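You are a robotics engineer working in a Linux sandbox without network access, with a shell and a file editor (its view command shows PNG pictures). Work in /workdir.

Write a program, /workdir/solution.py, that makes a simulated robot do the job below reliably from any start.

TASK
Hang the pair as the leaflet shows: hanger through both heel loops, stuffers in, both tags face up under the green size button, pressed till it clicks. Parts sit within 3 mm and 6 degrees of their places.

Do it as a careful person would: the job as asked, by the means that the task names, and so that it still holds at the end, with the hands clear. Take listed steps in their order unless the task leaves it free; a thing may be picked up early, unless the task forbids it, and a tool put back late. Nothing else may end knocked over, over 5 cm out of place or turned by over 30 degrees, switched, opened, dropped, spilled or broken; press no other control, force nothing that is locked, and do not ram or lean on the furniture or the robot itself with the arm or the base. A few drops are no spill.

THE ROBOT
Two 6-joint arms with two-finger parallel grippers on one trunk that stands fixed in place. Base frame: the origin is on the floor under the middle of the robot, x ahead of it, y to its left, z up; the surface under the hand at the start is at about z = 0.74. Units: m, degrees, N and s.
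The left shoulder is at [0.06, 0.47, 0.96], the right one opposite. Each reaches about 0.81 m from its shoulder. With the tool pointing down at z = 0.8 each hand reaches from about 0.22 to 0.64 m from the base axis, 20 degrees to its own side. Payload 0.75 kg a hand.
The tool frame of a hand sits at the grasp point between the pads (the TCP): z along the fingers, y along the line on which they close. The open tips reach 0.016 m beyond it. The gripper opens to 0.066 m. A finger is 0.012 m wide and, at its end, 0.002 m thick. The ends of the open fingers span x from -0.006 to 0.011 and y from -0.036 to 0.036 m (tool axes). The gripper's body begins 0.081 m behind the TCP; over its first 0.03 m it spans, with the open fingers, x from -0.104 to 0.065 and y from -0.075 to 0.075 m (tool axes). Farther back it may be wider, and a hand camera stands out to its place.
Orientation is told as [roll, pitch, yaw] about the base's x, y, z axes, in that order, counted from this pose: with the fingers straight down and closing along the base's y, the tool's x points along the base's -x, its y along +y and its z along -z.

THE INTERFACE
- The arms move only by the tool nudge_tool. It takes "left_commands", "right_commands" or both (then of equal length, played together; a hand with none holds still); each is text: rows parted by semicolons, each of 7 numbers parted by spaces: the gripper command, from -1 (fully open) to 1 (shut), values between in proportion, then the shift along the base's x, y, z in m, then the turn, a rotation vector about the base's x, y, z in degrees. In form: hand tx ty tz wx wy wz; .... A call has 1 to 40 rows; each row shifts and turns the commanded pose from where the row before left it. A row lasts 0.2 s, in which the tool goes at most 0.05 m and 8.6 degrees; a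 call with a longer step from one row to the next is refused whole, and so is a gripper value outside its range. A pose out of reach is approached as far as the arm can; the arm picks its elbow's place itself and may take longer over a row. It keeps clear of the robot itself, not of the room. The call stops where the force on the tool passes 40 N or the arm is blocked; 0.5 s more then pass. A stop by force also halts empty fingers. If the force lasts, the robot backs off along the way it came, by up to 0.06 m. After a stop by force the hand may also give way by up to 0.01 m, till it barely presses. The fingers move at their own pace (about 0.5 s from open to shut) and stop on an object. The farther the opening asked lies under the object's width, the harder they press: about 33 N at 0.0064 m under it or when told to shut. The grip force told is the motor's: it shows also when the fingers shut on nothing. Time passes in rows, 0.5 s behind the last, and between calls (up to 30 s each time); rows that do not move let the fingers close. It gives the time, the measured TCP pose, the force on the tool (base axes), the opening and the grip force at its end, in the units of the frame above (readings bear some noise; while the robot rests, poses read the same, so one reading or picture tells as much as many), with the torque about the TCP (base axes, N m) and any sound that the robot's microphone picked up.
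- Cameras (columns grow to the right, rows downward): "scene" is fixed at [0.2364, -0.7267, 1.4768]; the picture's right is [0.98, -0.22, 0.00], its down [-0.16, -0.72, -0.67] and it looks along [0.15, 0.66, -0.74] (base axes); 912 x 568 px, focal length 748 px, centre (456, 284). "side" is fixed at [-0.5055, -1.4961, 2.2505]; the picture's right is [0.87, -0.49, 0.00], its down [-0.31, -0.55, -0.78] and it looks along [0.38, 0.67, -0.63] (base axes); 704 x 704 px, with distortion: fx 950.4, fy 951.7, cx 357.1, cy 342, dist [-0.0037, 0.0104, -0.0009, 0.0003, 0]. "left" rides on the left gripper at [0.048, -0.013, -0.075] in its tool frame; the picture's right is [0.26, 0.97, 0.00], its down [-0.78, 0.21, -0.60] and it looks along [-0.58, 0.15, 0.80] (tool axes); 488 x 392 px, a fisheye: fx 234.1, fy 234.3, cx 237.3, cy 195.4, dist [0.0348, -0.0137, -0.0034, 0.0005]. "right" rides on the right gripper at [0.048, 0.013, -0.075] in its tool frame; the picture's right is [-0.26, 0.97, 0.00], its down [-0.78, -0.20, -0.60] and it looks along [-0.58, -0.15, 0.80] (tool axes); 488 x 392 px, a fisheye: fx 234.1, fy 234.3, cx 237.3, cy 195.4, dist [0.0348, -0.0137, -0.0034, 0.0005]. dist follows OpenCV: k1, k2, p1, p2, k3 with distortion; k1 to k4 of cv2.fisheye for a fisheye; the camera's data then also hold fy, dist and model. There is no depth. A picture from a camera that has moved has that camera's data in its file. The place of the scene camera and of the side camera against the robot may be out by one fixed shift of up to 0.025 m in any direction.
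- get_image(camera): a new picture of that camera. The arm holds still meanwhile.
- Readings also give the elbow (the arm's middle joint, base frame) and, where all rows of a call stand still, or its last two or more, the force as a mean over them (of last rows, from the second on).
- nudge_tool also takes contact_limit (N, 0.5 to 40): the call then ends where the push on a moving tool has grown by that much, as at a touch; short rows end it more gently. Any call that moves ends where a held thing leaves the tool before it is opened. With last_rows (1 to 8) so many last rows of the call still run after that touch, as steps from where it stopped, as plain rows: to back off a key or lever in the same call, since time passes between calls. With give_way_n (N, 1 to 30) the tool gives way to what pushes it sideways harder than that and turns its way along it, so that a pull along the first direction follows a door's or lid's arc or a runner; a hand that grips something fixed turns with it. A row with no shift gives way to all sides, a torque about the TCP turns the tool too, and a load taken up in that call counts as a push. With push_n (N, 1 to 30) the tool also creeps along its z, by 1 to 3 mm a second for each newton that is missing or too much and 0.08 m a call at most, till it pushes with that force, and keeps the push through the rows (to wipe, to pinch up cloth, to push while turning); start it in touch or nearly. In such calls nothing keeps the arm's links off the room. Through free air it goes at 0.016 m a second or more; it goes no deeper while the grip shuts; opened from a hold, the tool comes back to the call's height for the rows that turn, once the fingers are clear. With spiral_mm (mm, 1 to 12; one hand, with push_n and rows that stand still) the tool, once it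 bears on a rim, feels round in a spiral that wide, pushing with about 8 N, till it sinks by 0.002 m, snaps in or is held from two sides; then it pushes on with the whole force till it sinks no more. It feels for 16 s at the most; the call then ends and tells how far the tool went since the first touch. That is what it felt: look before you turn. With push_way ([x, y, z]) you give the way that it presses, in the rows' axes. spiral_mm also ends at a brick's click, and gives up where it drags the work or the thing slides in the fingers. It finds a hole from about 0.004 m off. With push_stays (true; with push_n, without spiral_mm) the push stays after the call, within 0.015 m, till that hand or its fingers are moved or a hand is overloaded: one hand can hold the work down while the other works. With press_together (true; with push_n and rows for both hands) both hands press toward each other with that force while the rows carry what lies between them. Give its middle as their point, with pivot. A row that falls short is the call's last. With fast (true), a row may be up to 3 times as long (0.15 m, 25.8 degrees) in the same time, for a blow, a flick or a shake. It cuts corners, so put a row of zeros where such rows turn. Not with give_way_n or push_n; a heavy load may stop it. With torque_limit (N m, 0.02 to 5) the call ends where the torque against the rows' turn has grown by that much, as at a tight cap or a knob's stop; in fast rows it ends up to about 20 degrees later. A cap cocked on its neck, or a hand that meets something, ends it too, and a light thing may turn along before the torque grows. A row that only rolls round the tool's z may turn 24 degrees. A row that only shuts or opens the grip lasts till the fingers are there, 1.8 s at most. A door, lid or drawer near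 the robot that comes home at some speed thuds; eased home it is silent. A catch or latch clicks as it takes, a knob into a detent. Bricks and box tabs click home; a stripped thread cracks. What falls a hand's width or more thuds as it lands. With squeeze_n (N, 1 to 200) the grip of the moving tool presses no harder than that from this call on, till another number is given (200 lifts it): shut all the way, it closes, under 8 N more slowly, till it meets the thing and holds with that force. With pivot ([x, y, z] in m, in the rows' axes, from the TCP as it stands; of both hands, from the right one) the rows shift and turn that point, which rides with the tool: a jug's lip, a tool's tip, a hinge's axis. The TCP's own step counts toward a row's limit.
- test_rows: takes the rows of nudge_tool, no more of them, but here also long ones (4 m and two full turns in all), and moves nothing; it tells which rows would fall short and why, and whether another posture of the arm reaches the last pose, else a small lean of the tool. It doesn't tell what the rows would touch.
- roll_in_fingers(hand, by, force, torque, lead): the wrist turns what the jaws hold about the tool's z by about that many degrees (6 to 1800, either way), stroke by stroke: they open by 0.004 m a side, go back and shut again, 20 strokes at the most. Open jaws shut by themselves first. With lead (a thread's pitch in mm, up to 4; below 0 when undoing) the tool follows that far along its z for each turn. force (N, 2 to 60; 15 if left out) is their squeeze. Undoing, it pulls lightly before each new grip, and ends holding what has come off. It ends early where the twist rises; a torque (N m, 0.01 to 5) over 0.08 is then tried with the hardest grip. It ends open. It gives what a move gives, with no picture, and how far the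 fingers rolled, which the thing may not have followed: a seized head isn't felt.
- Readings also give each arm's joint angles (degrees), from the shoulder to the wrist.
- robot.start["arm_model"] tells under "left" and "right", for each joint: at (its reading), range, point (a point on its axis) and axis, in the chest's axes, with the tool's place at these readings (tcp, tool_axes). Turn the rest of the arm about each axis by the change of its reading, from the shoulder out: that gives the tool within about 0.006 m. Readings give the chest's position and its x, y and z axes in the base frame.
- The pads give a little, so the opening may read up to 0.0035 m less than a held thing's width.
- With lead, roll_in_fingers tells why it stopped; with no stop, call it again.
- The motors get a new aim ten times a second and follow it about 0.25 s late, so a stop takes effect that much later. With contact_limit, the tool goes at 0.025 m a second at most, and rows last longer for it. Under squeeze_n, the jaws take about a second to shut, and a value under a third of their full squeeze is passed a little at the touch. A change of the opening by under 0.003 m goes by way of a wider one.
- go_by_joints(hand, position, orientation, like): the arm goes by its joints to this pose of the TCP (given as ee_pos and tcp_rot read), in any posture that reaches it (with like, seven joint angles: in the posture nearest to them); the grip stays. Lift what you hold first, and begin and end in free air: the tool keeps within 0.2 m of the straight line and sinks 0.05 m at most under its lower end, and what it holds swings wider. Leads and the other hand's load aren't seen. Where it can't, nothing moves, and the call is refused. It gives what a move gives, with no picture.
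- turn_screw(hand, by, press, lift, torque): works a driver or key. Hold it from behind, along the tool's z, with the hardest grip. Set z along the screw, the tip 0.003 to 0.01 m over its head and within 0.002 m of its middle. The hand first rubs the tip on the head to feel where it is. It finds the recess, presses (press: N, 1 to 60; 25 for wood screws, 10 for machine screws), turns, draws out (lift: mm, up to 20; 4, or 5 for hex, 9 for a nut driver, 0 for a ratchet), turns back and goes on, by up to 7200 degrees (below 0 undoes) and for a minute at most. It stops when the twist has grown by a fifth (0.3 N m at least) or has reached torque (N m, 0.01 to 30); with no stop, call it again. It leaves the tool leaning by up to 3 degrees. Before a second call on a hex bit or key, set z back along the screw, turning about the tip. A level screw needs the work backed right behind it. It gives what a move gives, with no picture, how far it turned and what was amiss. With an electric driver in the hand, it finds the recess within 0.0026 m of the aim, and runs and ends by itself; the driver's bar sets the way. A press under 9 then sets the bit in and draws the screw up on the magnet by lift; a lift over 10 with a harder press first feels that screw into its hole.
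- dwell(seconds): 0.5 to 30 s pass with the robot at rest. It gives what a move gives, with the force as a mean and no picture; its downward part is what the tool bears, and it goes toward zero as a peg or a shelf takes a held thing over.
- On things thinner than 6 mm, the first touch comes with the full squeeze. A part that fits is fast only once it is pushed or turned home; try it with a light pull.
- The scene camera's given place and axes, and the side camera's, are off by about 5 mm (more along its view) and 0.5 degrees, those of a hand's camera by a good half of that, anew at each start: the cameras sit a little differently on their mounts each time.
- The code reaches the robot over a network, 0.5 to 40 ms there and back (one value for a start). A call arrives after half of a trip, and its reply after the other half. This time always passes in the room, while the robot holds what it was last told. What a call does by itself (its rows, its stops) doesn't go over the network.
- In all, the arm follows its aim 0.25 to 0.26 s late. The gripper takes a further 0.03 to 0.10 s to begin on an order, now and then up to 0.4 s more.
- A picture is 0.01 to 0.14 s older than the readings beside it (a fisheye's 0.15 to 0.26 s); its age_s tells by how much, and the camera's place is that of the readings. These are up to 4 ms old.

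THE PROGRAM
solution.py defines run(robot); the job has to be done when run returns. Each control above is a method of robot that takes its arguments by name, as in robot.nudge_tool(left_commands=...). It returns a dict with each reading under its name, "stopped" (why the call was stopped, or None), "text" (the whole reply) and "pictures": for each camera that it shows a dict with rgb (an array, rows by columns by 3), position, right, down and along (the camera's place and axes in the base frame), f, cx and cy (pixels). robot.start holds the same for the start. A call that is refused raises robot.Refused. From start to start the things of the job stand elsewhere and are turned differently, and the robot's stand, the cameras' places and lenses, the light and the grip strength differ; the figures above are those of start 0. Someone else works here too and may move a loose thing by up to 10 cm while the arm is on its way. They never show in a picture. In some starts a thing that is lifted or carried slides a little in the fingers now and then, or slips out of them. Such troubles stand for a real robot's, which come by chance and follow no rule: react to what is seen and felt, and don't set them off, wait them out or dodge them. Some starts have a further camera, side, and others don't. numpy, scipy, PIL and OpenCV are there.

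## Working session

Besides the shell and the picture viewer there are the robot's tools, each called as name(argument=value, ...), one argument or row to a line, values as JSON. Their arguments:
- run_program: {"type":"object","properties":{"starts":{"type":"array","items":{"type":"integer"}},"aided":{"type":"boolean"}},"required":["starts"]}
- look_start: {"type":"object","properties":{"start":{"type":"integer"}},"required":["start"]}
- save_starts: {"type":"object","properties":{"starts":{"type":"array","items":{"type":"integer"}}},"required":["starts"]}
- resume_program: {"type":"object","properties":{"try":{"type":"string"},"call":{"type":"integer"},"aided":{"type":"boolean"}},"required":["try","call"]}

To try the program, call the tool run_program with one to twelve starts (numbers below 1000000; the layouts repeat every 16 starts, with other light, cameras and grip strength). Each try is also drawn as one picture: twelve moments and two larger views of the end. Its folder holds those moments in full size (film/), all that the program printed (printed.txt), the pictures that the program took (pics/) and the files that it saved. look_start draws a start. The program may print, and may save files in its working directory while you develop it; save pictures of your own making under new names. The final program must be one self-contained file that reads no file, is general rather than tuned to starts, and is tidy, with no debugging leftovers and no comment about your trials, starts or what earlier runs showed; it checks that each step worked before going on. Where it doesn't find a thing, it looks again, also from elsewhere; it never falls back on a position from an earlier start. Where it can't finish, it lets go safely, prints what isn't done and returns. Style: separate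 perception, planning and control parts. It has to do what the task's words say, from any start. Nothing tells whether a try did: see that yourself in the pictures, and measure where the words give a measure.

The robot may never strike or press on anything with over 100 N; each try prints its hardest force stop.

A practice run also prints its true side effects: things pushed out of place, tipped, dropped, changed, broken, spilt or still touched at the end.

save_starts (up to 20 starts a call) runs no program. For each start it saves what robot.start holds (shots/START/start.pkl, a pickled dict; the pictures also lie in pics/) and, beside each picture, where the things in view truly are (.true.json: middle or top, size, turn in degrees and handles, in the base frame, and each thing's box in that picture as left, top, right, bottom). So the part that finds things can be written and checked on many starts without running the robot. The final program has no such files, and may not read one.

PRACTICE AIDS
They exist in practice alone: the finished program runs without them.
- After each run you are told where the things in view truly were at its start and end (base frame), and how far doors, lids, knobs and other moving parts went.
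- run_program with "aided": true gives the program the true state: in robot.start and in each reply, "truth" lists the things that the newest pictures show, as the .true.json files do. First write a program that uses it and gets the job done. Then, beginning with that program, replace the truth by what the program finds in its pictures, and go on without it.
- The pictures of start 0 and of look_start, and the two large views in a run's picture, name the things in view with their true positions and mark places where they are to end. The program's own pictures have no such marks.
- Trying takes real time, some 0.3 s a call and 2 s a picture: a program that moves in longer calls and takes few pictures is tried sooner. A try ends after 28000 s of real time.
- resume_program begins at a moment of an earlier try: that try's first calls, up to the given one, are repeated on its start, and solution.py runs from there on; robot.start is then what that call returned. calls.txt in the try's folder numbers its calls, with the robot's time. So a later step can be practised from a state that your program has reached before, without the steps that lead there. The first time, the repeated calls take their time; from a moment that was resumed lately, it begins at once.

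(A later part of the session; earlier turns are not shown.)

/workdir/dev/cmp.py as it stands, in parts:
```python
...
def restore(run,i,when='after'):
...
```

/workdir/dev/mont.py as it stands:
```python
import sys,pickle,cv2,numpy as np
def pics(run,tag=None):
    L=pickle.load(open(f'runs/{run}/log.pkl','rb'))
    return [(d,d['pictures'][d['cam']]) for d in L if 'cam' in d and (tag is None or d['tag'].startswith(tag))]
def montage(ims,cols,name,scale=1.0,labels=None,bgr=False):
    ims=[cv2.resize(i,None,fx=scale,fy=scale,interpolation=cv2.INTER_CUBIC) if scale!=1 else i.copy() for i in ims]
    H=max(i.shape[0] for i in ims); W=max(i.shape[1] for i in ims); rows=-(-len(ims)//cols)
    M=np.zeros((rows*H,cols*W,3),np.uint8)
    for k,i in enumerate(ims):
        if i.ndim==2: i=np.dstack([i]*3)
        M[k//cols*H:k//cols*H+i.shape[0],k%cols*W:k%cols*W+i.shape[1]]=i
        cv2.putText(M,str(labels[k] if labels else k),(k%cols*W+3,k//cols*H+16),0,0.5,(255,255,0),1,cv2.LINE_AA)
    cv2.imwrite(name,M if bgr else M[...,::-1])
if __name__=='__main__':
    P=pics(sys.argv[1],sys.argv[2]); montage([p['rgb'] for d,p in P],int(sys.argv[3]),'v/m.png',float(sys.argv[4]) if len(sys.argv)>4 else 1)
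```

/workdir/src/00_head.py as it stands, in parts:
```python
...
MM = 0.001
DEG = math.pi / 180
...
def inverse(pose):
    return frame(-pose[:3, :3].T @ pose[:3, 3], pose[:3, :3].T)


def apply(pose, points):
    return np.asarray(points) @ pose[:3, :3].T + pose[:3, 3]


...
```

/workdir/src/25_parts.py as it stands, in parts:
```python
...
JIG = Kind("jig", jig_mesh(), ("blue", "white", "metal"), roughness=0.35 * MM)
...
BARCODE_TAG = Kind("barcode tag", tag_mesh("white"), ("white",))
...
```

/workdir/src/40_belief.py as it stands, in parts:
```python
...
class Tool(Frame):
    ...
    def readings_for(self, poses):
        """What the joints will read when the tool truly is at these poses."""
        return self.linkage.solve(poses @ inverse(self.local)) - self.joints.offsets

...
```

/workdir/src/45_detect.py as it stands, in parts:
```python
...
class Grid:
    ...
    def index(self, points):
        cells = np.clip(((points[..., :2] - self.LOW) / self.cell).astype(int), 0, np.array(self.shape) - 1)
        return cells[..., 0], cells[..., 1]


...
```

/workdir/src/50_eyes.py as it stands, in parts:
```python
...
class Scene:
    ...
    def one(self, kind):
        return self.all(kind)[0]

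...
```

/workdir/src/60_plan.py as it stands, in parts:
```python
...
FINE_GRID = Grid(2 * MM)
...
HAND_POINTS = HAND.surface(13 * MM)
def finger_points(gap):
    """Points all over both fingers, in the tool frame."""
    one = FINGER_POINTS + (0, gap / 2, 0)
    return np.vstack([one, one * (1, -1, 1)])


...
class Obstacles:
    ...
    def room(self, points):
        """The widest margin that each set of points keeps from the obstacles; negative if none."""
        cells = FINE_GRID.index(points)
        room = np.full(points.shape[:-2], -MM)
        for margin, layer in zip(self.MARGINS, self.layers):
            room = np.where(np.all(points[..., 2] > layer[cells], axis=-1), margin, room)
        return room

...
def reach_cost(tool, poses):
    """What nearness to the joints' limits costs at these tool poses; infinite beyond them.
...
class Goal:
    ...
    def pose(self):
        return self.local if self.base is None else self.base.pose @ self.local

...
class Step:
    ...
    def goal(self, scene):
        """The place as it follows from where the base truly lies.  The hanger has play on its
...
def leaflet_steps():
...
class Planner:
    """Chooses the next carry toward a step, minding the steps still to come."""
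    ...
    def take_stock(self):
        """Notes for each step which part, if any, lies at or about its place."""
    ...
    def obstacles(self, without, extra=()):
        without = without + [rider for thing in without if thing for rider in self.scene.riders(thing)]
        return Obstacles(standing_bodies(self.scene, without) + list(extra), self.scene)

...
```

```bash
cd /workdir; cat src/20_mesh* src/25_parts*; cat dev/debug.py dev/build.py dev/sm.sh dev/lg.sh dev/ed.py
```

```text
# ======================================================================================
# Models: meshes
# ======================================================================================

# Colours of the materials; they are used relative to each other, so a colour cast does no harm.
PALETTE = {
    "table": (74, 107, 92), "white": (221, 215, 207), "metal": (169, 166, 172),
    "blue": (35, 60, 90), "black": (47, 46, 47), "wood": (144, 110, 77),
    "kraft": (207, 168, 114), "print": (105, 83, 70), "cloth": (155, 177, 199),
    "purple": (136, 120, 176), "lining": (52, 45, 81), "sole": (147, 144, 151),
    "pulp": (135, 127, 114), "green": (32, 87, 44), "lit green": (79, 154, 94),
    "yellow": (198, 170, 52), "red": (181, 59, 59), "steel": (144, 140, 144), "unknown": (0, 0, 0),
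}
MATERIAL = {name: index for index, name in enumerate(PALETTE)}


class Mesh:
    """Triangles with materials, joined from lofts given in millimetres."""

    def __init__(self, lofts):
        starts = np.cumsum([0] + [len(v) for v, _, _ in lofts])
        self.vertices = np.vstack([v for v, _, _ in lofts]) * MM
        self.faces = np.vstack([f + s for (_, f, _), s in zip(lofts, starts)])
        self.materials = np.concatenate([m for _, _, m in lofts])
        a, b, c = self.vertices[self.faces].transpose(1, 0, 2)
        self.normals = unit(np.cross(b - a, c - a))
        self.offsets = np.sum(self.normals * a, axis=1)
        pairs = np.sort(self.faces[:, [0, 1, 1, 2, 2, 0]].reshape(-1, 2), axis=1)
        order = np.lexsort(pairs.T)
        self.edges = pairs[order[::2]]
        self.edge_faces = order.reshape(-1, 2) // 3
        one, other = self.edge_faces.T
        crease = np.sum(self.normals[one] * self.normals[other], axis=1) < 0.5
        self.marked = crease | (self.materials[one] != self.materials[other])
        self.centre = (self.vertices.min(0) + self.vertices.max(0)) / 2
        self.radius = np.linalg.norm(self.vertices - self.centre, axis=1).max()

    def placed(self, pose):
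        """The mesh at a pose, as a loft for joining it to others."""
        return apply(pose, self.vertices) / MM, self.faces, self.materials

    def surface(self, spacing):
        """Points all over the surface, about one in each cube of that side."""
        corners = self.vertices[self.faces]
        longest = np.linalg.norm(corners - np.roll(corners, 1, axis=1), axis=2).max(axis=1)
        steps = np.ceil(1.5 * longest / spacing).astype(int)
        clouds = []
        for count in np.unique(steps):
            a, b = np.triu_indices(count + 1)
            shares = np.c_[a, b - a, count - b] / count
            clouds.append((shares @ corners[steps == count]).reshape(-1, 3))
        points = np.vstack(clouds)
        points = points[np.argsort(-np.linalg.norm(points - self.centre, axis=1))]
        cubes = np.floor(points / spacing).astype(np.int64) @ (1, 1 << 16, 1 << 32)
        return points[np.unique(cubes, return_index=True)[1]]


def loft(rings, material, capped=True):
    """Closed surface through rings of points.  The material is one name, or one entry for
    each of first cap, bands and last cap: a name, or a list of names round the ring.  Without
    caps the last ring joins the first."""
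    rings = np.asarray(rings, float)
    count, size = rings.shape[:2]
    vertices = rings.reshape(-1, 3)
    here, ahead = np.arange(size), (np.arange(size) + 1) % size
    strips = []
    for k in range(count - 1 if capped else count):
        low, high = k * size, (k + 1) % count * size
        strips.append(np.r_[np.c_[low + here, low + ahead, high + ahead],
                            np.c_[low + here, high + ahead, high + here]])
    if capped:
        vertices = np.vstack([vertices, rings[0].mean(0), rings[-1].mean(0)])
        hub, last = np.full(size, count * size), (count - 1) * size
        strips = [np.c_[hub, ahead, here]] + strips + [np.c_[hub + 1, last + here, last + ahead]]
    names = [material] * len(strips) if isinstance(material, str) else material
    materials = [np.resize([MATERIAL[m] for m in np.atleast_1d(name)], len(strip))
                 for name, strip in zip(names, strips)]
    faces = np.vstack(strips)
    if np.linalg.det(vertices[faces]).sum() < 0:
        faces = faces[:, ::-1]
    return vertices, faces, np.concatenate(materials)


def level(outline, z):
    outline = np.asarray(outline, float)
    return np.c_[outline, np.full(len(outline), z)]


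def prism(outline, bottom, top, material):
    return loft([level(outline, bottom), level(outline, top)], material)


def pierced(outline, hole, bottom, top, material):
    """A plate with a hole; the two outlines have their points in matching order."""
    rings = [level(hole, bottom), level(outline, bottom), level(outline, top), level(hole, top)]
    return loft(rings, material, capped=False)


def box(x0, x1, y0, y1, bottom, top, material):
    return prism([(x0, y0), (x1, y0), (x1, y1), (x0, y1)], bottom, top, material)


def oval(x, y, half_x, half_y=None, power=2.0, size=16):
    angles = (np.arange(size) + 0.5) * 2 * math.pi / size
    round_ = np.c_[np.cos(angles), np.sin(angles)]
    shape = np.sign(round_) * np.abs(round_) ** (2 / power)
    outward = 2 / (1 + math.cos(math.pi / size))
    return shape * (half_x, half_y or half_x) * outward + (x, y)


def turned(x, y, profile, material, size=16):
    """Body of revolution from (radius, height) pairs."""
    return loft([level(oval(x, y, radius, size=size), z) for radius, z in profile], material)


def tube(path, radius, material, across=UP, size=8):
    path = np.asarray(path, float)
    along = unit(np.gradient(path, axis=0))
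    side = unit(np.cross(along, across))
    section = oval(0, 0, radius, size=size)
    rings = (path[:, None] + section[:, :1] * side[:, None]
             + section[:, 1:] * np.cross(along, side)[:, None])
    return loft(rings, material)


def mirrored(half):
    """A whole outline from its half on the side of positive y."""
    return list(half) + [(x, -y) for x, y in reversed(half)]


# ======================================================================================
# Models: the parts (millimetres)
# ======================================================================================

def finger_mesh(side, material, grow=0.0):
    """One finger in the tool frame, with its tip at y = 0."""
    sections = [(15.0, -1.4, 8.7, 0.0, 1.4), (-38.3, -20.7, 19.2, 5.4, 24.8),
                (-46.1, -23.5, 26.2, 6.2, 26.3), (-50.2, -25.0, 27.5, 6.6, 26.3),
                (-58.6, -28.1, 24.0, 7.4, 26.3)]
    rings = [level([(back - grow, side * (inner - grow)), (front + grow, side * (inner - grow)),
                    (front + grow, side * (outer + grow)), (back - grow, side * (outer + grow))], z)
             for z, back, front, inner, outer in sections]
    rings[0][:, 2] += grow
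    return Mesh([loft(rings, material), box(-24, 26, side * 3, side * 26, -90, -53, "unknown")])


def hand_mesh():
    """The gripper's body, camera and wrist in the tool frame."""
    return Mesh([box(-104, 40, -75, 75, -125, -81, "unknown"),
                 box(30, 66, -35, 35, -110, -73, "unknown"),
                 box(-45, 45, -40, 40, -235, -125, "unknown")])


def jig_mesh():
    """Origin on the table under the middle of the pins, x toward the shoes."""
    base = [(-92, -60), (-2.4, -60), (-2.4, 60), (-92, 60)]
    lofts = [loft([level(base, 0), level(base, 5.3)], ["unknown", "table", "metal"]),
             box(-71.6, -12.6, -19.4, 19.4, 5.3, 62, "blue"),
             box(-82, 6.7, -24, 24, 62, 70, "white")]
    for side in (-1, 1):
        lofts += [box(-41, -15.3, side * 24.2, side * 50, 62, 74, "white"),
                  turned(0, side * 13, [(2.6, 70.01), (2.6, 78), (1.2, 81)], "steel", 10)]
    return Mesh(lofts)


def hanger_mesh():
    """Origin under the plate between its holes, x toward the bar."""
    plate = np.array([(17, 0), (17, 13), (17, 22.1), (8, 22.1), (3, 22.1), (-6, 22.1), (-9.3, 17.4),
                      (-12.7, 12.8), (-16, 8.1), (-16, 0), (-3.5, 0), (3.5, 0)])
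    hole = np.roll(oval(0, 13, 3.15, size=12), 1, axis=0)
    hook = [(-56 - 13 * math.sin(a), 13 * math.cos(a) - 13) for a in np.linspace(0, math.pi, 9)]
    lofts = [prism(mirrored([(-16, 8.1), (-38, 8.1), (-44, 2.5)]), 0, 4, "black"),
             tube([(18, -60, 2), (18, 60, 2)], 1.9, "black"),
             tube(level([(-43, 0)] + hook + [(-50.2, -26)], 2), 1.9, "black", size=6),
             turned(-28.1, 0, [(3.4, 4), (3.4, 14.4), (1.6, 18)], "black", 10)]
    for side in (-1, 1):
        lofts += [pierced(plate * (1, side), hole * (1, side), 0, 4, "black"),
                  turned(18, side * 60, [(1.9, 0.7), (1.9, 6.2)], "black", 8)]
    return Mesh(lofts)


def tag_mesh(material):
    """Origin under the hole, the tail toward -x."""
    outline = mirrored([(9.2, 4), (9.2, 17.8), (7, 20), (0, 20), (-12, 20), (-46.7, 20), (-48.9, 17.8)])
    lofts = [pierced(outline, oval(0, 0, 4.3, size=14), 0, 1, material)]
    if material == "kraft":
        lofts.append(prism(oval(-24.8, 0, 13.3, size=20), 1, 1.05, "print"))
    else:
        lofts.append(box(-31, -21, -13.5, 13.5, 1, 1.05, "steel"))
    return Mesh(lofts)


def rest_mesh():
    """The board with the pedestals of the tags and the hanger."""
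    return Mesh([box(-39.8, 39.8, -130, 130, 0, 7.7, "wood"), box(-20, 20, -45, -25, 7.7, 22, "wood"),
                 box(-20, 20, -110, -90, 7.7, 22, "wood"), box(-36, 30, 57, 73, 7.7, 22, "wood")])


def button_mesh(side, top):
    return Mesh([turned(0, 0, [(9.3, 0), (9.3, 15.4), (8.5, 16)], [side, side, top, top])])


def stuffer_mesh():
    """Origin under the middle, x along the longer width."""
    profile = [(3.5, 0), (0, 4.2), (0, 57), (1.3, 61.3), (4.9, 64)]
    return Mesh([loft([level(oval(0, 0, 19.8 - inset, 15.4 - inset, 2.38, 20), z)
                       for inset, z in profile], "pulp")])


# The left shoe's skin: rings from the sole up over the collar and down to the insole.  A row
# holds a ring's Fourier terms: x in cos 0..3, sin 1..2; y in sin 1..4, cos 0..2; z in cos 0..4.
SHOE_X = [(88.5, 83.1, 1.4, -1.5, -0.5, -0.3), (86.7, 84.0, 1.7, 1.0, -1.3, -0.1),
          (88.3, 82.4, -0.2, 0.3, -0.6, 0.1), (86.2, 77.9, -0.3, 2.1, -1.1, 0.3),
          (69.3, 67.1, 2.4, -1.7, -0.5, 0.3), (57.2, 48.0, -1.1, 0.6, 0.4, -0.1),
          (47.2, 38.0, 0.6, -2.0, 0.0, -0.4), (44.4, 37.1, -0.8, -1.6, -0.9, -0.3),
          (42.7, 34.4, 0.8, -1.1, 0.2, -0.2), (44.9, 30.0, 2.3, 0.9, 0.1, 0.3),
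          (48.0, 31.5, 0.0, -1.5, 0.0, 0.0)]
SHOE_Y = [(32.7, 6.1, 5.7, -1.6, -1.0, 0.7, 0.8), (38.3, 2.5, 7.1, -1.7, 0.2, -0.4, -1.2),
          (36.1, 2.0, 6.6, -2.2, 0.3, -0.6, -1.1), (34.9, 1.1, 5.0, -2.9, 0.0, -0.3, -1.6),
          (34.1, 3.5, 5.7, 1.0, 0.3, 0.2, -1.1), (29.8, 2.1, 7.9, 0.8, 0.1, -0.1, -0.2),
          (28.1, -0.7, 0.8, -0.6, 0.2, 0.2, 0.2), (28.5, 0.5, 1.1, 0.2, -0.1, 0.3, -0.1),
          (23.3, 1.4, 1.1, 0.2, -0.1, -0.2, 0.3), (21.2, 0.9, 2.2, 0.4, -0.3, 0.0, -0.2),
          (21.6, 0.0, 2.4, 0.0, 0.0, 0.0, 0.0)]
SHOE_Z = [(3.2, 4.6, 1.6, 0.2, 0.2), (5.7, 2.3, 2.9, 1.8, 1.0), (19.5, -2.5, 3.1, 1.2, 0.1),
          (30.2, -3.0, 7.8, -2.8, -2.7), (39.4, 2.1, 3.7, 0.0, 0.4), (60.8, -1.6, -2.0, -2.4, 0.8),
          (66.6, 5.0, 7.2, -1.3, -2.0), (68.5, 6.9, 9.5, 1.0, -1.7), (73.7, 3.7, 7.1, 1.4, -1.3),
          (69.6, 4.3, 8.1, 0.9, -0.7), (20.0, 0.0, 0.0, 0.0, 0.0)]
SHOE_LOOP = [(4.9, 43.6), (4.1, 60.6), (-3.5, 67.6), (-6.4, 70.4), (-7.1, 77.0), (-2.6, 82.2),
             (3.4, 81.6), (6.6, 77.4), (7.7, 69.6), (8.4, 58.1)]
SHOE_STRAP = [(93.0, -30.5, 35.2), (92.6, -30.6, 60.3), (93.7, -18.1, 73.2), (96.6, 0.9, 75.1),
              (94.2, 20.6, 71.5), (91.6, 32.2, 59.2), (91.9, 34.9, 37.1)]


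def shoe_mesh(side):
    """Origin on the table under the heel loop, x toward the toe; side is 1 for the left shoe."""
    size = 28
    angles = np.outer(np.arange(5), np.arange(size)) * 2 * math.pi / size
    cos, sin = np.cos(angles), np.sin(angles)
    rings = np.stack([SHOE_X @ np.r_[cos[:4], sin[1:3]], side * (SHOE_Y @ np.r_[sin[1:], cos[:3]]),
                      SHOE_Z @ cos], axis=-1)

    def heel(width, rear, front, border=1):
        return [rear if k < width else "unknown" if k < width + border else front
                for k in np.abs(np.arange(size) + 0.5 - size / 2)]

    collar = heel(10, "purple", "cloth")
    skin = loft(rings, ["unknown", "sole", "sole", heel(4, "purple", "cloth", 3), "cloth", "cloth", "cloth",
                        collar, collar, collar, heel(10, "lining", "unknown"), "lining"])
    path = np.array(SHOE_LOOP)
    out = unit(np.gradient(path, axis=0)) @ [[0, 0.5], [-0.5, 0]]
    loop = loft([[(a[0], -4.8, a[1]), (a[0], 4.8, a[1]), (b[0], 4.8, b[1]), (b[0], -4.8, b[1])]
                 for a, b in zip(path + out, path - out)], "cloth")
    path = np.array(SHOE_STRAP) * (1, side, 1)
    out = unit((path - (0, 0, 30)) * (0, 1, 1))
    half = 9 * ((1, 0, 0) - 0.38 * out * np.maximum(out[:, 2:], 0.3))
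    strap = loft(np.stack([path - half, path + half, path + half - 5 * out, path - half - 5 * out], 1), "cloth")
    return Mesh([skin, loop, strap])


@dataclass(eq=False)
class Kind:
    """A sort of thing: its shape, the materials to look for, the turn after which it looks the
    same, how far the shape may be off the real one, and how high its axis is if it lies on its side."""
    name: str
    mesh: Mesh
    colours: tuple
    period: float = 2 * math.pi
    roughness: float = 0.25 * MM
    lying_height: float = 0.0
    skin: np.ndarray = field(init=False)
    hull: np.ndarray = field(init=False)

    def __post_init__(self):
        self.skin = self.mesh.surface(1.5 * MM)
        self.hull = self.mesh.surface(max(4 * MM, self.mesh.radius / 12))

    def stances(self):
        """The poses in which it rests on a level surface, each with the turn that leaves it alike."""
        lying = frame(self.lying_height * UP, rot_x(math.pi / 2)), math.pi
        return [(np.eye(4), self.period)] + [lying] * (self.lying_height > 0)


ROUND = 1e-6
JIG = Kind("jig", jig_mesh(), ("blue", "white", "metal"), roughness=0.35 * MM)
REST = Kind("rest", rest_mesh(), ("wood", "kraft"), roughness=0.5 * MM)
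HANGER = Kind("hanger", hanger_mesh(), ("black",))
KRAFT_TAG = Kind("kraft tag", tag_mesh("kraft"), ("kraft",))
BARCODE_TAG = Kind("barcode tag", tag_mesh("white"), ("white",))
LEFT_SHOE = Kind("left shoe", shoe_mesh(1), ("cloth", "purple", "lining"), roughness=0.5 * MM)
RIGHT_SHOE = Kind("right shoe", shoe_mesh(-1), ("cloth", "purple", "lining"), roughness=0.5 * MM)
STUFFER = Kind("stuffer", stuffer_mesh(), ("pulp",), period=math.pi, lying_height=15.4 * MM)
BUTTON = Kind("green button", button_mesh("green", "lit green"), ("green", "lit green"), period=ROUND, lying_height=9.3 * MM)
OTHER_BUTTONS = [Kind(colour + " button", button_mesh(colour, colour), (colour,), period=ROUND)
                 for colour in ("yellow", "red")]
SHOES, TAGS = (LEFT_SHOE, RIGHT_SHOE), (KRAFT_TAG, BARCODE_TAG)

FINGERS = [finger_mesh(side, "black") for side in (-1, 1)]
FINGER_MASKS = [finger_mesh(side, "unknown", grow=0.5) for side in (-1, 1)]
HAND = hand_mesh()

# The robot's own deck, which overhangs the table.
DECK_EDGE, DECK_TOP = 0.18, 0.835
DECK = Mesh([box(-200, DECK_EDGE / MM, -600, 600, 785, DECK_TOP / MM, "unknown")])


def place(x, y, z, yaw=0):
    """A level pose given in millimetres and degrees."""
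    return flat(x * MM, y * MM, z * MM, yaw * DEG)


# Where the rest offers its parts.
ON_REST = {HANGER: place(17.1, 65, 22), KRAFT_TAG: place(20, -35.3, 22), BARCODE_TAG: place(20, -100.3, 22)}




# ---------------- development hooks (not part of the final file) ----------------
import pickle as _pk, time as _tm, traceback as _tb, sys as _sys
np.set_printoptions(suppress=True, linewidth=200, precision=2)
_ONLY = None
_LOG = open('log.txt', 'w') if __name__ != 'sol' else None
_ST = {'clock': 0.0, 'pic': 0, 'call': 0, 'truth': None}
_KINDS = {k.name: k for k in [v for v in list(globals().values()) if isinstance(v, Kind)] + OTHER_BUTTONS}
def _log(*a):
    print('%6.1f' % _ST['clock'], *a, file=_LOG, flush=True)
class _Proxy:
    def __init__(s, r): s.r = r; s.start = r.start; s.Refused = r.Refused
    def nudge_tool(s, **k):
        rep = s.r.nudge_tool(**k); _ST['clock'] = rep['clock']; _ST['call'] += 1; _ST['last'] = rep
        extra = [l[:160] for l in rep['text'].split('\n') if l and not l.startswith(('left', 'right', 'clock', 'chest', 'taken', 'stops so far', 'stopped in'))]
        if extra or rep['stopped']: _log('   TEXT', rep['stopped'], extra)
        return rep
    def go_by_joints(s, **k):
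        _ST['call'] += 1
        try: rep = s.r.go_by_joints(**k)
        except s.Refused as e: _log('   GOREFUSED', str(e)[:150]); raise
        _ST['clock'] = rep['clock']; _ST['last'] = rep
        if rep['stopped']: _log('   GOSTOP', rep['stopped'])
        return rep
    def get_image(s, **k):
        rep = s.r.get_image(**k); _ST['pic'] += 1; _ST['call'] += 1; _ST['data'] = rep['pictures'][k['camera']]; _ST['truth'] = rep.get('truth'); return rep
def _state(sc):
    fr = sc.belief.frames
    return dict(cov=np.float32(sc.belief.covariance) if False else sc.belief.covariance.copy(), frames=[dict(local=f.local, parent=fr.index(f.parent) if f.parent is not None else None,
        **{k: getattr(f, k) for k in ('readings', 'offsets', 'gap', 'found', 'leftness', 'finger_fits', 'finger_looks', 'may_have_toppled') if hasattr(f, k)}, kind=f.kind.name if hasattr(f, 'kind') else None) for f in fr],
        bare=np.packbits(sc.table.bare), strange=np.packbits(sc.table.strange), cams=list(sc.cameras))
def _wrap(cls, name):
    def deco(fn):
        old = getattr(cls, name)
        setattr(cls, name, lambda s, *a, **k: fn(old, s, *a, **k))
    return deco
_CEN = {'light blue trainer': 82.3, 'studded hanger': -25.7, 'kraft tag': -19.9, 'barcode tag': -19.9}
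if _LOG:
    os.makedirs('st', exist_ok=True)
    @_wrap(Job, 'look')
    def _(old, s, camera, *watched):
        before = _state(s.scene); t0 = _tm.process_time(); out = old(s, camera, *watched); d = dict(_ST['data'])
        d['rgb'] = cv2.imencode('.png', d['rgb'])[1]
        _pk.dump(dict(before=before, after=_state(s.scene), camera=camera, data=d, truth=_ST['truth'], watched=[s.scene.things.index(t) for t in watched]), open('st/%03d.pkl' % _ST['pic'], 'wb'))
        _log('  pic', _ST['pic'], 'call', _ST['call'], camera, '%.1fs' % (_tm.process_time() - t0), ' '.join('%s%s:%.2f/%d/%.0f%s' % ('*' * (t in watched), t.name[:3], x.fit.merit, x.fit.count, x.fit.surprise, '' if x.good else '!!' if x.refuted else '!') for t, x in out.items() if x.fit.count or t in watched))
        for t in watched:
            if t.held:
                g = s.__dict__.get('_grasp'); e = twist_between(inverse(g.pose), t.local); tip = FINGERTIP - t.local[:3, 3]
                _log('     in hand', (e[:3] + np.cross(e[3:], tip)) / MM, e[3:] / DEG, 'gap %.1f' % (t.parent.gap / MM))
        return out
    @_wrap(Arm, 'follow')
    def _(old, s, path, learn=True):
        q0 = s.readings
        try: old(s, path, learn)
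        finally:
            e = twist_between(s.tool.pose_at(path[-1]), s.tool.pose); m = twist_between(s.tool.pose_at(q0), s.tool.pose_at(path[-1]))
            _log('    mv', s.hand[0], 'n%d %.1fmm' % (len(path), np.linalg.norm(m[:3]) / MM), 'err', np.round(e[:3] / MM, 1), np.round(e[3:] / DEG, 1), 'dq', np.clip((path[-1] - q0) / DEG, -9, 9), 'qe', (s.readings - path[-1]) / DEG, 'trim', s.trim[:, 1:3].ravel() / DEG, 'el %.0f' % (s.readings[2] / DEG), 'F', _ST['last'][s.hand + '_contact_force'])
    @_wrap(Arm, 'push_down')
    def _(old, s, f):
        p = s.tool.pose; old(s, f); e = twist_between(p, s.tool.pose); _log('    push', f, e[:3] / MM, e[3:] / DEG, _ST['last'][s.hand + '_contact_force'])
    @_wrap(Arm, 'shut')
    def _(old, s, f):
        old(s, f); _log('  shut', f, 'gap %.1f' % (s.tool.gap / MM), _ST['last'][s.hand + '_gripper_force'])
    @_wrap(Job, 'steer')
    def _(old, s, arm, aim, *a):
        try: old(s, arm, aim, *a)
        finally: e = twist_between(aim(), arm.tool.pose); _log('   steered', e[:3] / MM, e[3:] / DEG)
    @_wrap(Job, 'carry_out')
    def _(old, s, c, step):
        T = c.grasp.pose; s._grasp = c.grasp
        msg = 'CARRY %s %s %s tip %s lean %.0f%s roll %.0f cost %.1f from %s %.0f to %s %.0f call %d' % (c.thing.name, c.tool.hand, 'final' if c.goal.base else 'aside', np.round(apply(T, FINGERTIP) / MM), math.degrees(math.acos(min(1, -T[2, 2]))), 'c' if T[2, 0] < -1e-3 else 'b', math.degrees(math.asin(T[2, 1])), c.cost, np.round(c.thing.pose[:3, 3] / MM), yaw_of(c.thing.pose) / DEG, np.round(c.goal.pose[:3, 3] / MM), yaw_of(c.goal.pose) / DEG, _ST['call'])
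        _log(msg)
        old(s, c, step)
        m = c.goal.miss(c.thing); _log('PLACED', c.thing.name, '%.1f mm %.1f %.1f deg' % (m[0] / MM, m[1] / DEG, m[2] / DEG), (inverse(c.goal.pose) @ c.thing.pose)[:3, 3] / MM)
    @_wrap(Scene, 'discover')
    def _(old, s, thing, cams):
        r = old(s, thing, cams); _log('  discover', thing.name, cams, r, np.round(thing.pose[:3, 3] / MM), '%.0f' % (yaw_of(thing.pose) / DEG), 'tilt %.0f' % (tilt_of(thing.pose) / DEG)); return r
    @_wrap(Job, 'bring')
    def _(old, s, arm, thing, goal, check):
        try: old(s, arm, thing, goal, check)
        except Setback as e: _log('  BRINGFAIL', e); raise
        m = goal.miss(thing); _log('  brought', thing.name, '%.1f mm %.1f %.1f deg' % (m[0] / MM, m[1] / DEG, m[2] / DEG), (inverse(goal.pose) @ thing.pose)[:3, 3] / MM, 'el %.0f' % (arm.readings[2] / DEG))
    @_wrap(Job, 'advance')
    def _(old, s, step):
        try: old(s, step)
        except Setback as e: _log('SETBACK', step.kind.name, ':', e); raise
    @_wrap(Job, 'unload')
    def _(old, s, arm, thing, step):
        _log('UNLOAD', thing.name)
        try: old(s, arm, thing, step)
        except Setback as e: _log('UNLOADFAIL', e); raise
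    @_wrap(Scene, 'refind_load')
    def _(old, s, tool):
        r = old(s, tool); _log('  REFIND', r); return r
    if _ONLY:
        _ls = leaflet_steps
        leaflet_steps = lambda: [x for i, x in enumerate(_ls()) if i in _ONLY]
    _run = run
    def run(robot):
        try: _run(_Proxy(robot))
        except Exception: _log('EXC', _tb.format_exc()); print(_tb.format_exc()[-300:])
        _log('END cpu %.0f pics %d calls %d' % (_tm.process_time(), _ST['pic'], _ST['call']))
import glob,sys
s=''.join(open(f).read() for f in sorted(glob.glob('/workdir/src/*.py')))
if 'final' not in sys.argv: s+=open('/workdir/dev/debug.py').read()
for a in sys.argv[1:]:
    if a.startswith('only='): s=s.replace('_ONLY = None','_ONLY = [%s]'%a[5:])
open('/workdir/solution.py','w').write(s); compile(s,'solution.py','exec'); print(len(s.split('\n')),'lines')
#!/bin/bash
for d in "$@"; do echo "== $d"; grep -E "SETBACK|PLACED|CARRY|EXC|BRING|UNLOAD|brought|REFIND|END|TEXT|GOREF|GOSTOP|FALLEN" /workdir/runs/$d/log.txt | cut -c1-${W:-160} | head -${N:-60}; done
#!/bin/bash
# lg.sh run t0 t1
awk -v a=$2 -v b=$3 '$1+0>=a && $1+0<=b' /workdir/runs/$1/log.txt | sed 's/ dq .* el / el /; s/  */ /g; s/\[ /[/g' | cut -c1-${W:-170}
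def sub(f,a,b,n=1):
    p='/workdir/'+(f if '/' in f else 'src/'+f); s=open(p).read(); assert s.count(a)>=1,(f,a[:60]); assert n==0 or s.count(a)==1,('many',f,a[:60]); open(p,'w').write(s.replace(a,b))
def between(f,a,b,new):
    p='/workdir/'+(f if '/' in f else 'src/'+f); s=open(p).read(); assert s.count(a)==1,(f,a,s.count(a)); i=s.index(a); j=s.index(b,i+1) if b else len(s); open(p,'w').write(s[:i]+new+s[j:])
```

```bash
cd /workdir; cat dev/cmp.py dev/lib.py dev/t5.py dev/t7.py; N=70 dev/sm.sh 019_start1; ls runs | tail -12
```

```text
from tl import *
def restore(run,i,when='after'):
    d=pickle.load(open(f'/workdir/runs/{run}/st/{i:03d}.pkl','rb')); st=d[when]
    n=int(run.split('start')[1].split('_')[0])
    base=shot(n%16); base=dict(base); P=dict(base['pictures'])
    if 'side' in st['cams'] and 'side' not in P: P['side']=P['scene']
    base['pictures']={c:P[c] for c in ['left','right']+[c for c in st['cams'] if c not in HANDS]}
    sc=Scene(base); K={k.name:k for k in [v for v in S.__dict__.values() if isinstance(v,Kind)]+OTHER_BUTTONS}
    fr=sc.belief.frames
    for f,x in zip(fr,st['frames']):
        for k,v in x.items():
            if k=='parent': f.parent=None if v is None else fr[v]
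            elif k=='kind':
                if v: f.kind=K[v]
            else: setattr(f,k,v)
    sc.belief.covariance=st['cov'].copy()
    for k in ('bare','strange'):
        a=getattr(sc.table,k); setattr(sc.table,k,np.unpackbits(st[k])[:a.size].reshape(a.shape).astype(bool))
    data=dict(d['data']); data['rgb']=cv2.imdecode(data['rgb'],1); pic=Picture(data); sc.pictures[d['camera']]=pic
    return sc,d,pic
def overlay(sc,cam,scale=2,things=None):
    pic=sc.pictures[cam]; im=cv2.resize(pic.rgb,None,fx=scale,fy=scale,interpolation=cv2.INTER_CUBIC)
    for t in things or sc.things:
        if not t.found: continue
        v=sc.view(cam,[t]); P=inverse(sc.cameras[cam].pose)@t.pose
        try: o=v.outline(t.kind.mesh,P)
        except Exception as e: continue
        if not len(o): continue
        o.scan(4); r,wt=o.matches(P,1.3)
        for p,w in zip((o.pixels+.5)*scale-.5,wt): cv2.circle(im,(int(p[0]*16),int(p[1]*16)),16,(255,255,0) if w>0.3 else (255,0,0),-1,cv2.LINE_AA,4)
    return im
if __name__=='__main__':
    run=sys.argv[1]
    if sys.argv[2]=='v':
        ims=[]
        for i in sys.argv[3:]:
            raw=i.endswith('r'); sc,d,pic=restore(run,int(i.rstrip('r')))
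            s=2 if d['camera'] in HANDS else 1.07 if d['camera']=='scene' else 1.1
            im=cv2.resize(pic.rgb,None,fx=s,fy=s,interpolation=cv2.INTER_CUBIC) if raw else overlay(sc,d['camera'],s)
            c=np.zeros((784,976,3),np.uint8); c[:im.shape[0],:im.shape[1]]=im[:784,:976]; cv2.putText(c,i,(5,25),0,.9,(255,255,255),2); ims.append(c)
        if len(ims)>1 and len(ims)%2: ims.append(0*ims[0])
        im=ims[0] if len(ims)==1 else np.vstack([np.hstack(ims[k:k+2]) for k in range(0,len(ims),2)])
        cv2.imwrite('/workdir/v/o.png',im[...,::-1]); sys.exit()
    for i in sys.argv[2:]:
        sc,d,pic=restore(run,int(i)); T=d['truth']
        if isinstance(T,dict): T=T['things']
        print('pic',i,d['camera'],'jig',np.round(sc.one(JIG).pose[:3,3]/MM,1),'%.1f'%(yaw_of(sc.one(JIG).pose)/DEG))
        for t in sc.things:
            c=[x for x in T or [] if x['name']==NAME.get(t.name)]
            if not c: continue
            m=apply(t.pose,[CEN.get(NAME[t.name],0)*MM,0,0]); x=min(c,key=lambda x:np.linalg.norm(np.array(x['centre'][:2])-m[:2]))
            if np.linalg.norm(np.array(x['centre'][:2])-m[:2])<.12: print('  %-12s est'%t.name,np.round(m/MM,1),'%.1f'%(yaw_of(t.pose)/DEG),'true',np.round(np.array(x['centre'][:2])/MM),x['foot_top_z'][0],x['yaw']+90)
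import sys,glob,os
ROOT='/workdir'
def load(upto='99'):
    g={'__name__':'sol'}
    import types; m=types.ModuleType('sol'); sys.modules['sol']=m
    for f in sorted(glob.glob(ROOT+'/src/*.py')):
        if os.path.basename(f)[:2]<=upto: exec(compile(open(f).read(),f,'exec'),m.__dict__)
    return m
from tl import *
ims=[]
def side_of(t,T):
    P=tpose(t)
    for s in T:
        if s['name']=='shoe strap' and np.linalg.norm(np.array(s['centre'][:2])-t['centre'][:2])<.02: return LEFT_SHOE if apply(inverse(P),s['pivot'])[1]<0 else RIGHT_SHOE
def build(n,side=True):
    d=shot(n)
    if not side: d['pictures'].pop('side',None)
    sc=Scene(d); cams=[c for c in ['scene','side','left','right'] if c in d['pictures']]
    for cam in cams: sc.take_in(cam,Picture(d['pictures'][cam]))
    for th in sc.things:
        if th.parent is None:
            if sc.discover(th,cams) and th.kind in SHOES:
                for cam in cams: sc.weigh_side(cam,th)
    for cam in cams: sc.map_table(cam)
    return sc,cams
if __name__=='__main__':
  side='noside' not in sys.argv
  for n in [int(a) for a in sys.argv[1:] if a.isdigit()]:
    t0=time.process_time(); sc,cams=build(n,side); T=truth(n); out='%d %.1fs ff%d%d'%(n,time.process_time()-t0,*[t.finger_fits for t in sc.tools.values()])
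    for th in sc.things[1:]:
        if not th.found: out+=' %s LOST'%th.name; continue
        c=[t for t in T if t['name']==NAME[th.name]]
        if not c: out+=' ?'; continue
        t=min(c,key=lambda t:np.linalg.norm(tpose(t)[:3,3]-th.pose[:3,3])); e=twist_between(tpose(t),th.pose)
        out+=' %s %.0f/%.0f%s'%(th.name[:3],np.linalg.norm(e[:3])/MM,abs(wrap(yaw_of(th.pose)-yaw_of(tpose(t)),th.kind.period))/DEG,' LYING' if tilt_of(th.pose)>.3 else '')
        if th.kind in SHOES:
            k=side_of(t,T); out+='' if k is None or k.name==th.name else ' WRONGSIDE'
    print(out,'jig',sc.one(JIG).found,sc.one(JIG).pose[:2,3]/MM,flush=True)
    if side: pickle.dump(sc,open(f'/tmp/scene{n}.pkl','wb'))
from t8 import *
def desc(c):
    kind=c.thing.kind; T=c.grasp.pose; lean=math.degrees(math.acos(-T[2,2])); tip=apply(T,FINGERTIP)/MM
    return '%s%s %s%s %.0f%s r%.0f e%.0f/%.0f c%.1f'%('' if c.goal.base else '~',c.thing.name[:3],c.tool.hand[0],' x%.0fz%.0f'%(tip[0],tip[2]) if kind in SHOES else '',lean,'c' if T[2,0]<-1e-3 else 'b',math.degrees(math.asin(T[2,1])),c.tool.readings_for(c.thing.pose@T)[2]/DEG,c.tool.readings_for(c.goal.pose@T)[2]/DEG,c.cost)
if __name__=='__main__':
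  for n in map(int,sys.argv[1:]):
    sc=prep(n); t0=time.process_time(); steps=leaflet_steps(); P=Planner(sc,steps); out='%d'%n
    for b in OTHER_BUTTONS:
        r=Obstacles(P.zones(steps)).room(apply(sc.one(b).pose,b.hull))
        if r<.02: out+=' !!%s %.0f'%(b.name,r/MM)
    for st in steps:
        for k in range(6):
            c=P.next_carry(st)
            if c is None: out+=' | NONE '+st.kind.name; th=P.candidates(st)[0]; g=st.goal(sc); th.reset(g.local,sigmas(1,1),g.base); st.thing=th; break
            out+=' | '+desc(c); c.thing.reset(c.goal.local,sigmas(1,1),c.goal.base)
            if c.goal.base: st.thing=c.thing; break
    print(out,'%.1fs'%(time.process_time()-t0),flush=True)
== 019_start1
  20.3 CARRY hanger left final tip [-28.   0.   9.] lean 25b roll 0 cost 2.9 from [378. 294. 762.] 9 to [382. -55. 810.] 0 call 9
  63.2   brought hanger 1.0 mm 0.4 0.3 deg [0.49 0.1  0.92] el 72
  66.3 PLACED hanger 0.6 mm 0.4 0.2 deg [ 0.52  0.18 -0.27]
  66.3 CARRY left shoe right final tip [64.  0. 48.] lean 18b roll -10 cost 7.1 from [ 353. -473.  740.] -4 to [402.  -9. 740.] -0 call 40
 139.0   brought left shoe 2.4 mm 0.1 0.0 deg [-0.27  0.32  2.38] el 62
 143.0 PLACED left shoe 0.4 mm 0.1 0.6 deg [ 0.47 -0.29 -0.52]
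 143.0 CARRY right shoe right final tip [64.  0. 48.] lean 10b roll 0 cost 0.8 from [ 378. -184.  740.] -74 to [400. -96. 740.] -0 call 74
 184.7   brought right shoe 2.1 mm 0.2 0.2 deg [0.15 0.46 1.79] el 72
 188.8 PLACED right shoe 0.4 mm 0.3 0.5 deg [ 0.15 -0.48 -0.55]
 188.8 CARRY stuffer right final tip [ 0.  0. 52.] lean 25b roll 0 cost 2.9 from [ 261. -172.  740.] 118 to [448. -11. 762.] 0 call 103
 242.5   brought stuffer 3.4 mm 0.1 0.1 deg [ 0.17 -0.35  3.34] el 63
 246.0 PLACED stuffer 2.0 mm 0.3 0.4 deg [ 0.96 -1.5   0.33]
 246.0 CARRY stuffer right final tip [ 0.  0. 52.] lean 15b roll 0 cost 1.4 from [ 599. -310.  740.] 136 to [447. -97. 763.] -180 call 139
 283.2   brought stuffer 3.3 mm 0.2 0.2 deg [0.13 0.44 3.21] el 81
 286.3 PLACED stuffer 1.5 mm 0.7 0.5 deg [-0.38  1.24  0.18]
 286.3 CARRY kraft tag left final tip [-36.   0.  -3.] lean 15b roll 0 cost 3.1 from [398. 197. 762.] 9 to [354. -53. 814.] -90 call 171
 337.5   brought kraft tag 1.3 mm 0.2 0.6 deg [0.57 0.95 0.96] el 72
 340.8 PLACED kraft tag 1.1 mm 0.2 0.3 deg [0.66 0.89 0.36]
 340.8 CARRY barcode tag left final tip [-36.   0.  -3.] lean 25c roll 0 cost 8.0 from [408. 132. 762.] 9 to [354. -54. 815.] 90 call 201
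 379.0   BRINGFAIL the barcode tag sits too crooked in the fingers
 379.0 SETBACK barcode tag : the barcode tag sits too crooked in the fingers
 379.0 UNLOAD barcode tag
 395.5   brought barcode tag 1.6 mm 0.1 0.8 deg [-0.26 -0.27  1.68] el 92
 401.3 CARRY barcode tag left final tip [-36.   0.  -3.] lean 25c roll 0 cost 10.3 from [371. 120. 762.] -156 to [354. -54. 815.] 90 call 233
 430.1   brought barcode tag 1.1 mm 0.1 0.4 deg [-0.35 -0.32  0.9 ] el 55
 433.3 PLACED barcode tag 0.6 mm 0.0 0.0 deg [-0.33 -0.19  0.52]
 433.3 CARRY green button left final tip [0. 0. 7.] lean 25b roll 0 cost 1.6 from [265. 266. 740.] 0 to [354. -54. 816.] 75 call 257
 452.5   REFIND False
 452.5 SETBACK green button : the green button has slipped
 452.5 UNLOAD green button
 459.0 CARRY green button left final tip [0. 0. 7.] lean 25b roll 0 cost 1.7 from [264. 266. 740.] -0 to [354. -55. 816.] 105 call 274
 469.7   REFIND True
 495.7   brought green button 3.1 mm 0.0 0.8 deg [-0.52  0.66  2.95] el 80
 498.9    TEXT None ['heard: snap']
 503.9 PLACED green button 0.8 mm 0.0 0.1 deg [-0.67 -0.14  0.48]
 514.7 END cpu 73 pics 110 calls 310
016_start0
016_start1
016_start8
017_start1
017_start3
017_start7
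018_start0
018_start14
018_start7
019_start1
019_start6
019_start8
```

```bash
cd /workdir; dev/lg.sh 019_start1 366 380; echo; dev/lg.sh 019_start1 446 472; cat dev/tl.py dev/t8.py
```

```text
 366.3 mv l n2 12.0mm err [-0.3 0.4 1.6] [0.1 0. 0. ] el 73 F [-6.7, 5.7, -0.2]
 367.5 mv l n1 1.7mm err [0.1 0.2 -0.2] [-0.2 -0. -0.1] el 73 F [-0.7, 0.1, -1.0]
 367.5 pic 73 call 210 left 0.1s res:0.44/130/3 lef:0.38/69/1 jig:0.49/67/1 *bar:0.67/260/1
 367.5 steered [0.21 0.14 -0.05] [-0.21 0.13 -0.15]
 369.1 shut 12 gap 39.2 10.8
 369.1 pic 74 call 212 left 0.2s *bar:0.67/260/1 res:0.50/136/4 lef:0.32/79/1 jig:0.50/69/0
 369.1 in hand [-0.12 -0.09 0.08] [0.65 0.4 -0.29] gap 39.2
 371.3 mv l n3 25.0mm err [0.2 -0.7 -1.1] [-0.1 -0.1 -0. ] el 73 F [5.4, -5.1, -3.0]
 371.3 pic 75 call 214 left 0.1s *bar:0.71/260/0 res:0.58/113/0 lef:0.45/152/1 jig:0.57/104/1 han:-0.17/12/0!
 371.3 in hand [-0.16 -0.12 0.12] [0.79 0.27 -0.3 ] gap 39.2
 379.0 mv l n28 223.5mm err [0.5 0.2 -0.8] [-0. 0. -0.] el 55 F [-0.3, -0.5, -1.6]
 379.0 pic 76 call 217 left 0.2s *bar:0.73/260/0 han:0.65/260/1 jig:0.67/83/0 lef:0.44/112/1 rig:0.50/226/5 kra:0.48/125/0 stu:0.31/23/0 stu:0.60/40/0
 379.0 in hand [-0.11 -0.16 0.07] [0.87 0.16 -0.26] gap 39.2
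 379.0 BRINGFAIL the barcode tag sits too crooked in the fingers
 379.0 SETBACK barcode tag : the barcode tag sits too crooked in the fingers
 379.0 UNLOAD barcode tag

 448.1 mv l n6 32.2mm err [-0.4 -0.2 -0.1] [-0.2 0.1 -0.3] el 136 F [-3.6, 0.7, -1.5]
 448.1 pic 94 call 263 left 0.1s res:0.73/96/0 *gre:0.40/77/0
 448.1 steered [-0.6 -0.37 -0.15] [-0.12 -0.07 -0.39]
 450.0 mv l n3 16.6mm err [-0.5 0. 0.2] [0. 0.3 -0.1] el 136 F [0.2, -1.7, -2.1]
 450.0 pic 95 call 265 left 0.1s res:0.71/89/0 *gre:0.29/90/0
 450.0 steered [-0.61 0.23 0.31] [-0.09 0.22 0.15]
 451.5 shut 25 gap 18.0 22.1
 451.5 pic 96 call 267 left 0.1s *gre:0.21/51/0! res:0.72/66/1
 451.5 in hand [-0.21 0.34 0.29] [-0.3 -0.17 0.17] gap 18.0
 452.5 shut 25 gap 18.0 21.9
 452.5 REFIND False
 452.5 SETBACK green button : the green button has slipped
 452.5 UNLOAD green button
 453.9 shut 25 gap 18.0 22.0
 456.8 mv l n4 28.3mm err [-0.4 0.6 -1.4] [0.1 0.2 0. ] el 136 F [0.6, 1.0, -2.3]
 456.8 pic 97 call 272 left 0.1s res:0.75/104/0 *gre:0.40/67/0
 459.0 mv l n5 40.0mm err [-0.8 -0.4 0.3] [-0. 0. 0.] el 135 F [0.9, 0.7, -2.6]
 459.0 pic 98 call 274 scene 0.2s res:0.42/191/0 rig:0.39/260/1 lef:0.39/260/1 jig:0.49/192/0 han:0.59/122/0 stu:0.25/26/0! stu:0.38/25/0 bar:0.65/85/0 kra:0.60/81/0 yel:
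 459.0 CARRY green button left final tip [0. 0. 7.] lean 25b roll 0 cost 1.7 from [264. 266. 740.] -0 to [354. -55. 816.] 105 call 274
 463.0 mv l n8 19.7mm err [-0. -0.3 0.4] [0.1 -0.2 0.5] el 125 F [-1.5, 1.3, -1.5]
 463.0 pic 99 call 276 left 0.1s res:0.62/149/0 *gre:0.40/57/0
 465.4 mv l n6 32.4mm err [0.2 -0.8 1. ] [-0. 0.1 -0.1] el 125 F [-4.5, 1.9, -1.6]
 465.4 pic 100 call 278 left 0.0s res:0.71/143/0 *gre:0.42/77/0
 465.4 steered [0.43 -1.24 1.05] [-0.03 -0.27 0.14]
 467.3 mv l n3 17.9mm err [-0.8 0. -0.3] [0.3 -0.1 -0. ] el 125 F [-3.4, 0.6, -2.0]
 467.3 pic 101 call 280 left 0.1s res:0.68/132/0 *gre:0.31/87/0
 467.3 steered [-0.84 0.11 -0.4 ] [0.18 -0.02 -0.22]
 468.7 shut 25 gap 18.3 22.6
 468.7 pic 102 call 282 left 0.1s *gre:0.26/49/1! res:0.76/98/0
 468.7 in hand [-0.33 -0.39 -0.56] [0.22 0.11 -0.14] gap 18.3
 469.7 shut 25 gap 18.3 23.6
 469.7 REFIND True
import sys,time,pickle,json,glob; sys.path.insert(0,'/workdir/dev')
import lib
S=lib.load('98'); globals().update({k:v for k,v in S.__dict__.items() if not k.startswith('__')})
from mont import pics,montage
np.set_printoptions(suppress=True,linewidth=200,precision=2)
def shot(n): return pickle.load(open(f'/workdir/shots/{n}/start.pkl','rb'))
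def truth(n):
    T={}
    for f in glob.glob(f'/workdir/shots/{n}/pics/*.true.json'):
        for t in json.load(open(f))['things']: T[t['name'],tuple(t['centre'])]=t
    return list(T.values())
CEN={'light blue trainer':82.3,'studded hanger':-25.7,'kraft tag':-19.9,'barcode tag':-19.9}
NAME={'left shoe':'light blue trainer','right shoe':'light blue trainer','hanger':'studded hanger','kraft tag':'kraft tag','barcode tag':'barcode tag','stuffer':'pulp stuffer','rest':'tag rest','green button':'green size button','yellow button':'yellow size button','red button':'red size button'}
def tpose(t): return flat(*t['centre'][:2],t['foot_top_z'][0],(t['yaw']+90)*DEG)@flat(-CEN.get(t['name'],0)*MM,0)
def draw(scene,cam,pic,things=None,scale=1.5,crop=None):
    im=cv2.resize(pic.rgb,None,fx=scale,fy=scale,interpolation=cv2.INTER_CUBIC)
    for t in things or scene.things:
        if not t.found: continue
        v=scene.view(cam,pic,[t]); P=inverse(scene.cameras[cam].pose)@t.pose
        try: o=v.outline(t.kind.mesh,P)
        except Exception as e: print('draw',t.name,e); continue
        if not len(o): continue
        o.scan(4); r,wt=o.matches(P,1.3)
        for p,w in zip((o.pixels+.5)*scale-.5,wt): cv2.circle(im,(int(p[0]*16),int(p[1]*16)),16,(255,255,0) if w>0.3 else (255,0,0),-1,cv2.LINE_AA,4)
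    return im
def loadscene(n):
    sc=pickle.load(open(f'/tmp/scene{n}.pkl','rb')) if isinstance(n,int) else n
    K={k.name:k for k in [v for v in S.__dict__.values() if isinstance(v,Kind)]+OTHER_BUTTONS}
    for t in sc.things: t.kind=K[t.kind.name]
    return sc
from tl import *
import t5
def prep(n):
    sc=loadscene(n); T=truth(n)
    sh=[t for t in sc.things if t.kind in SHOES]
    for s in sh:
        t=min([t for t in T if t['name']==NAME[s.name]],key=lambda t:np.linalg.norm(tpose(t)[:3,3]-s.pose[:3,3])); k=t5.side_of(t,T)
        if k is not None: s.kind=LEFT_SHOE if k.name=='left shoe' else RIGHT_SHOE; o=sh[sh[0] is s]; o.kind=RIGHT_SHOE if s.kind is LEFT_SHOE else LEFT_SHOE
    return sc
if __name__=='__main__':
  for n in map(int,sys.argv[1:]):
    sc=prep(n); J=sc.one(JIG); print(n,'jig',J.pose[:3,3]/MM)
    sc.one(HANGER).reset(place(0,0,70),sigmas(1,1),J)
    for kind,s in ((LEFT_SHOE,1),(RIGHT_SHOE,-1)):
        th=sc.one(kind); g=Goal(J,place(18,43*s,0),np.array([0,.028*s,0]))
        ob=obstacles_without(sc,[th]); gob=obstacles_without(sc,[t for t in sc.things if t.parent is None and t.kind not in (JIG,REST)])
        print('  ',kind.name,th.pose[:2,3]/MM,'%.0f'%(yaw_of(th.pose)/DEG))
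        G=GRASPS[kind]; P=np.array([x.pose for x in G])
        for h,tool in sc.tools.items():
            r1=np.isfinite(reach_cost(tool,th.pose@P)); c1=np.isfinite(standing_cost(tool,kind,[th.pose],ob))
            r2=np.all([np.isfinite(reach_cost(tool,p@P)) for p in g.track()],0); c2=np.isfinite(standing_cost(tool,kind,g.track(),gob))
            print('     ',h,'pick reach',r1.sum(),'clear',c1.sum(),'goal reach',r2.sum(),'clear',c2.sum(),'of',len(G), 'best goal cost %.1f'%(standing_cost(tool,kind,g.track(),gob)+[x.cost for x in G]).min())
        th.reset(g.local,sigmas(1,1),J)
```

```bash
cd /workdir/dev; cat > c1.py <<'E'
from cmp import *
sc,d,pic=restore('019_start1',76)
t=sc.one(BARCODE_TAG); tool=t.parent
steps=leaflet_steps(); P=Planner(sc,steps); P.take_stock()
g=steps[6].goal(sc); hand=g.pose@inverse(t.local)
print(tool.readings_for(hand)/DEG, reach_cost(tool,hand[None]))
ob=P.obstacles([])
body=apply(hand,HAND_POINTS); f=finger_points(tool.gap+.01); F=apply(hand,f); tips=f[:,2]>0
print(ob.room(body),ob.room(F[~tips]),ob.room(F[tips]))
for nm,pts,loc in (('body',body,HAND_POINTS),('fing',F,f)):
    h=ob.layers[1][FINE_GRID.index(pts)]; bad=pts[:,2]<=h
    print(nm,bad.sum(),loc[bad][:5]/MM,apply(inverse(sc.one(JIG).pose),pts[bad][:5])/MM)
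E
python c1.py; python cmp.py 019_start1 v 95r 96r 96 76r
```

```text
[-58.54  50.86  57.88 -13.86  51.48  37.76] [1.37]
0.022 0.004 0.0
body 0 [] []
fing 4 [[  9.91 -25.22   8.85]
 [  9.82 -28.51   9.29]
 [  9.1  -24.81  12.95]
 [  8.7  -24.6   15.  ]] [[-52.98 -28.26  74.48]
 [-56.26 -28.54  74.07]
 [-52.52 -30.74  71.11]
 [-52.28 -31.97  69.43]]
```

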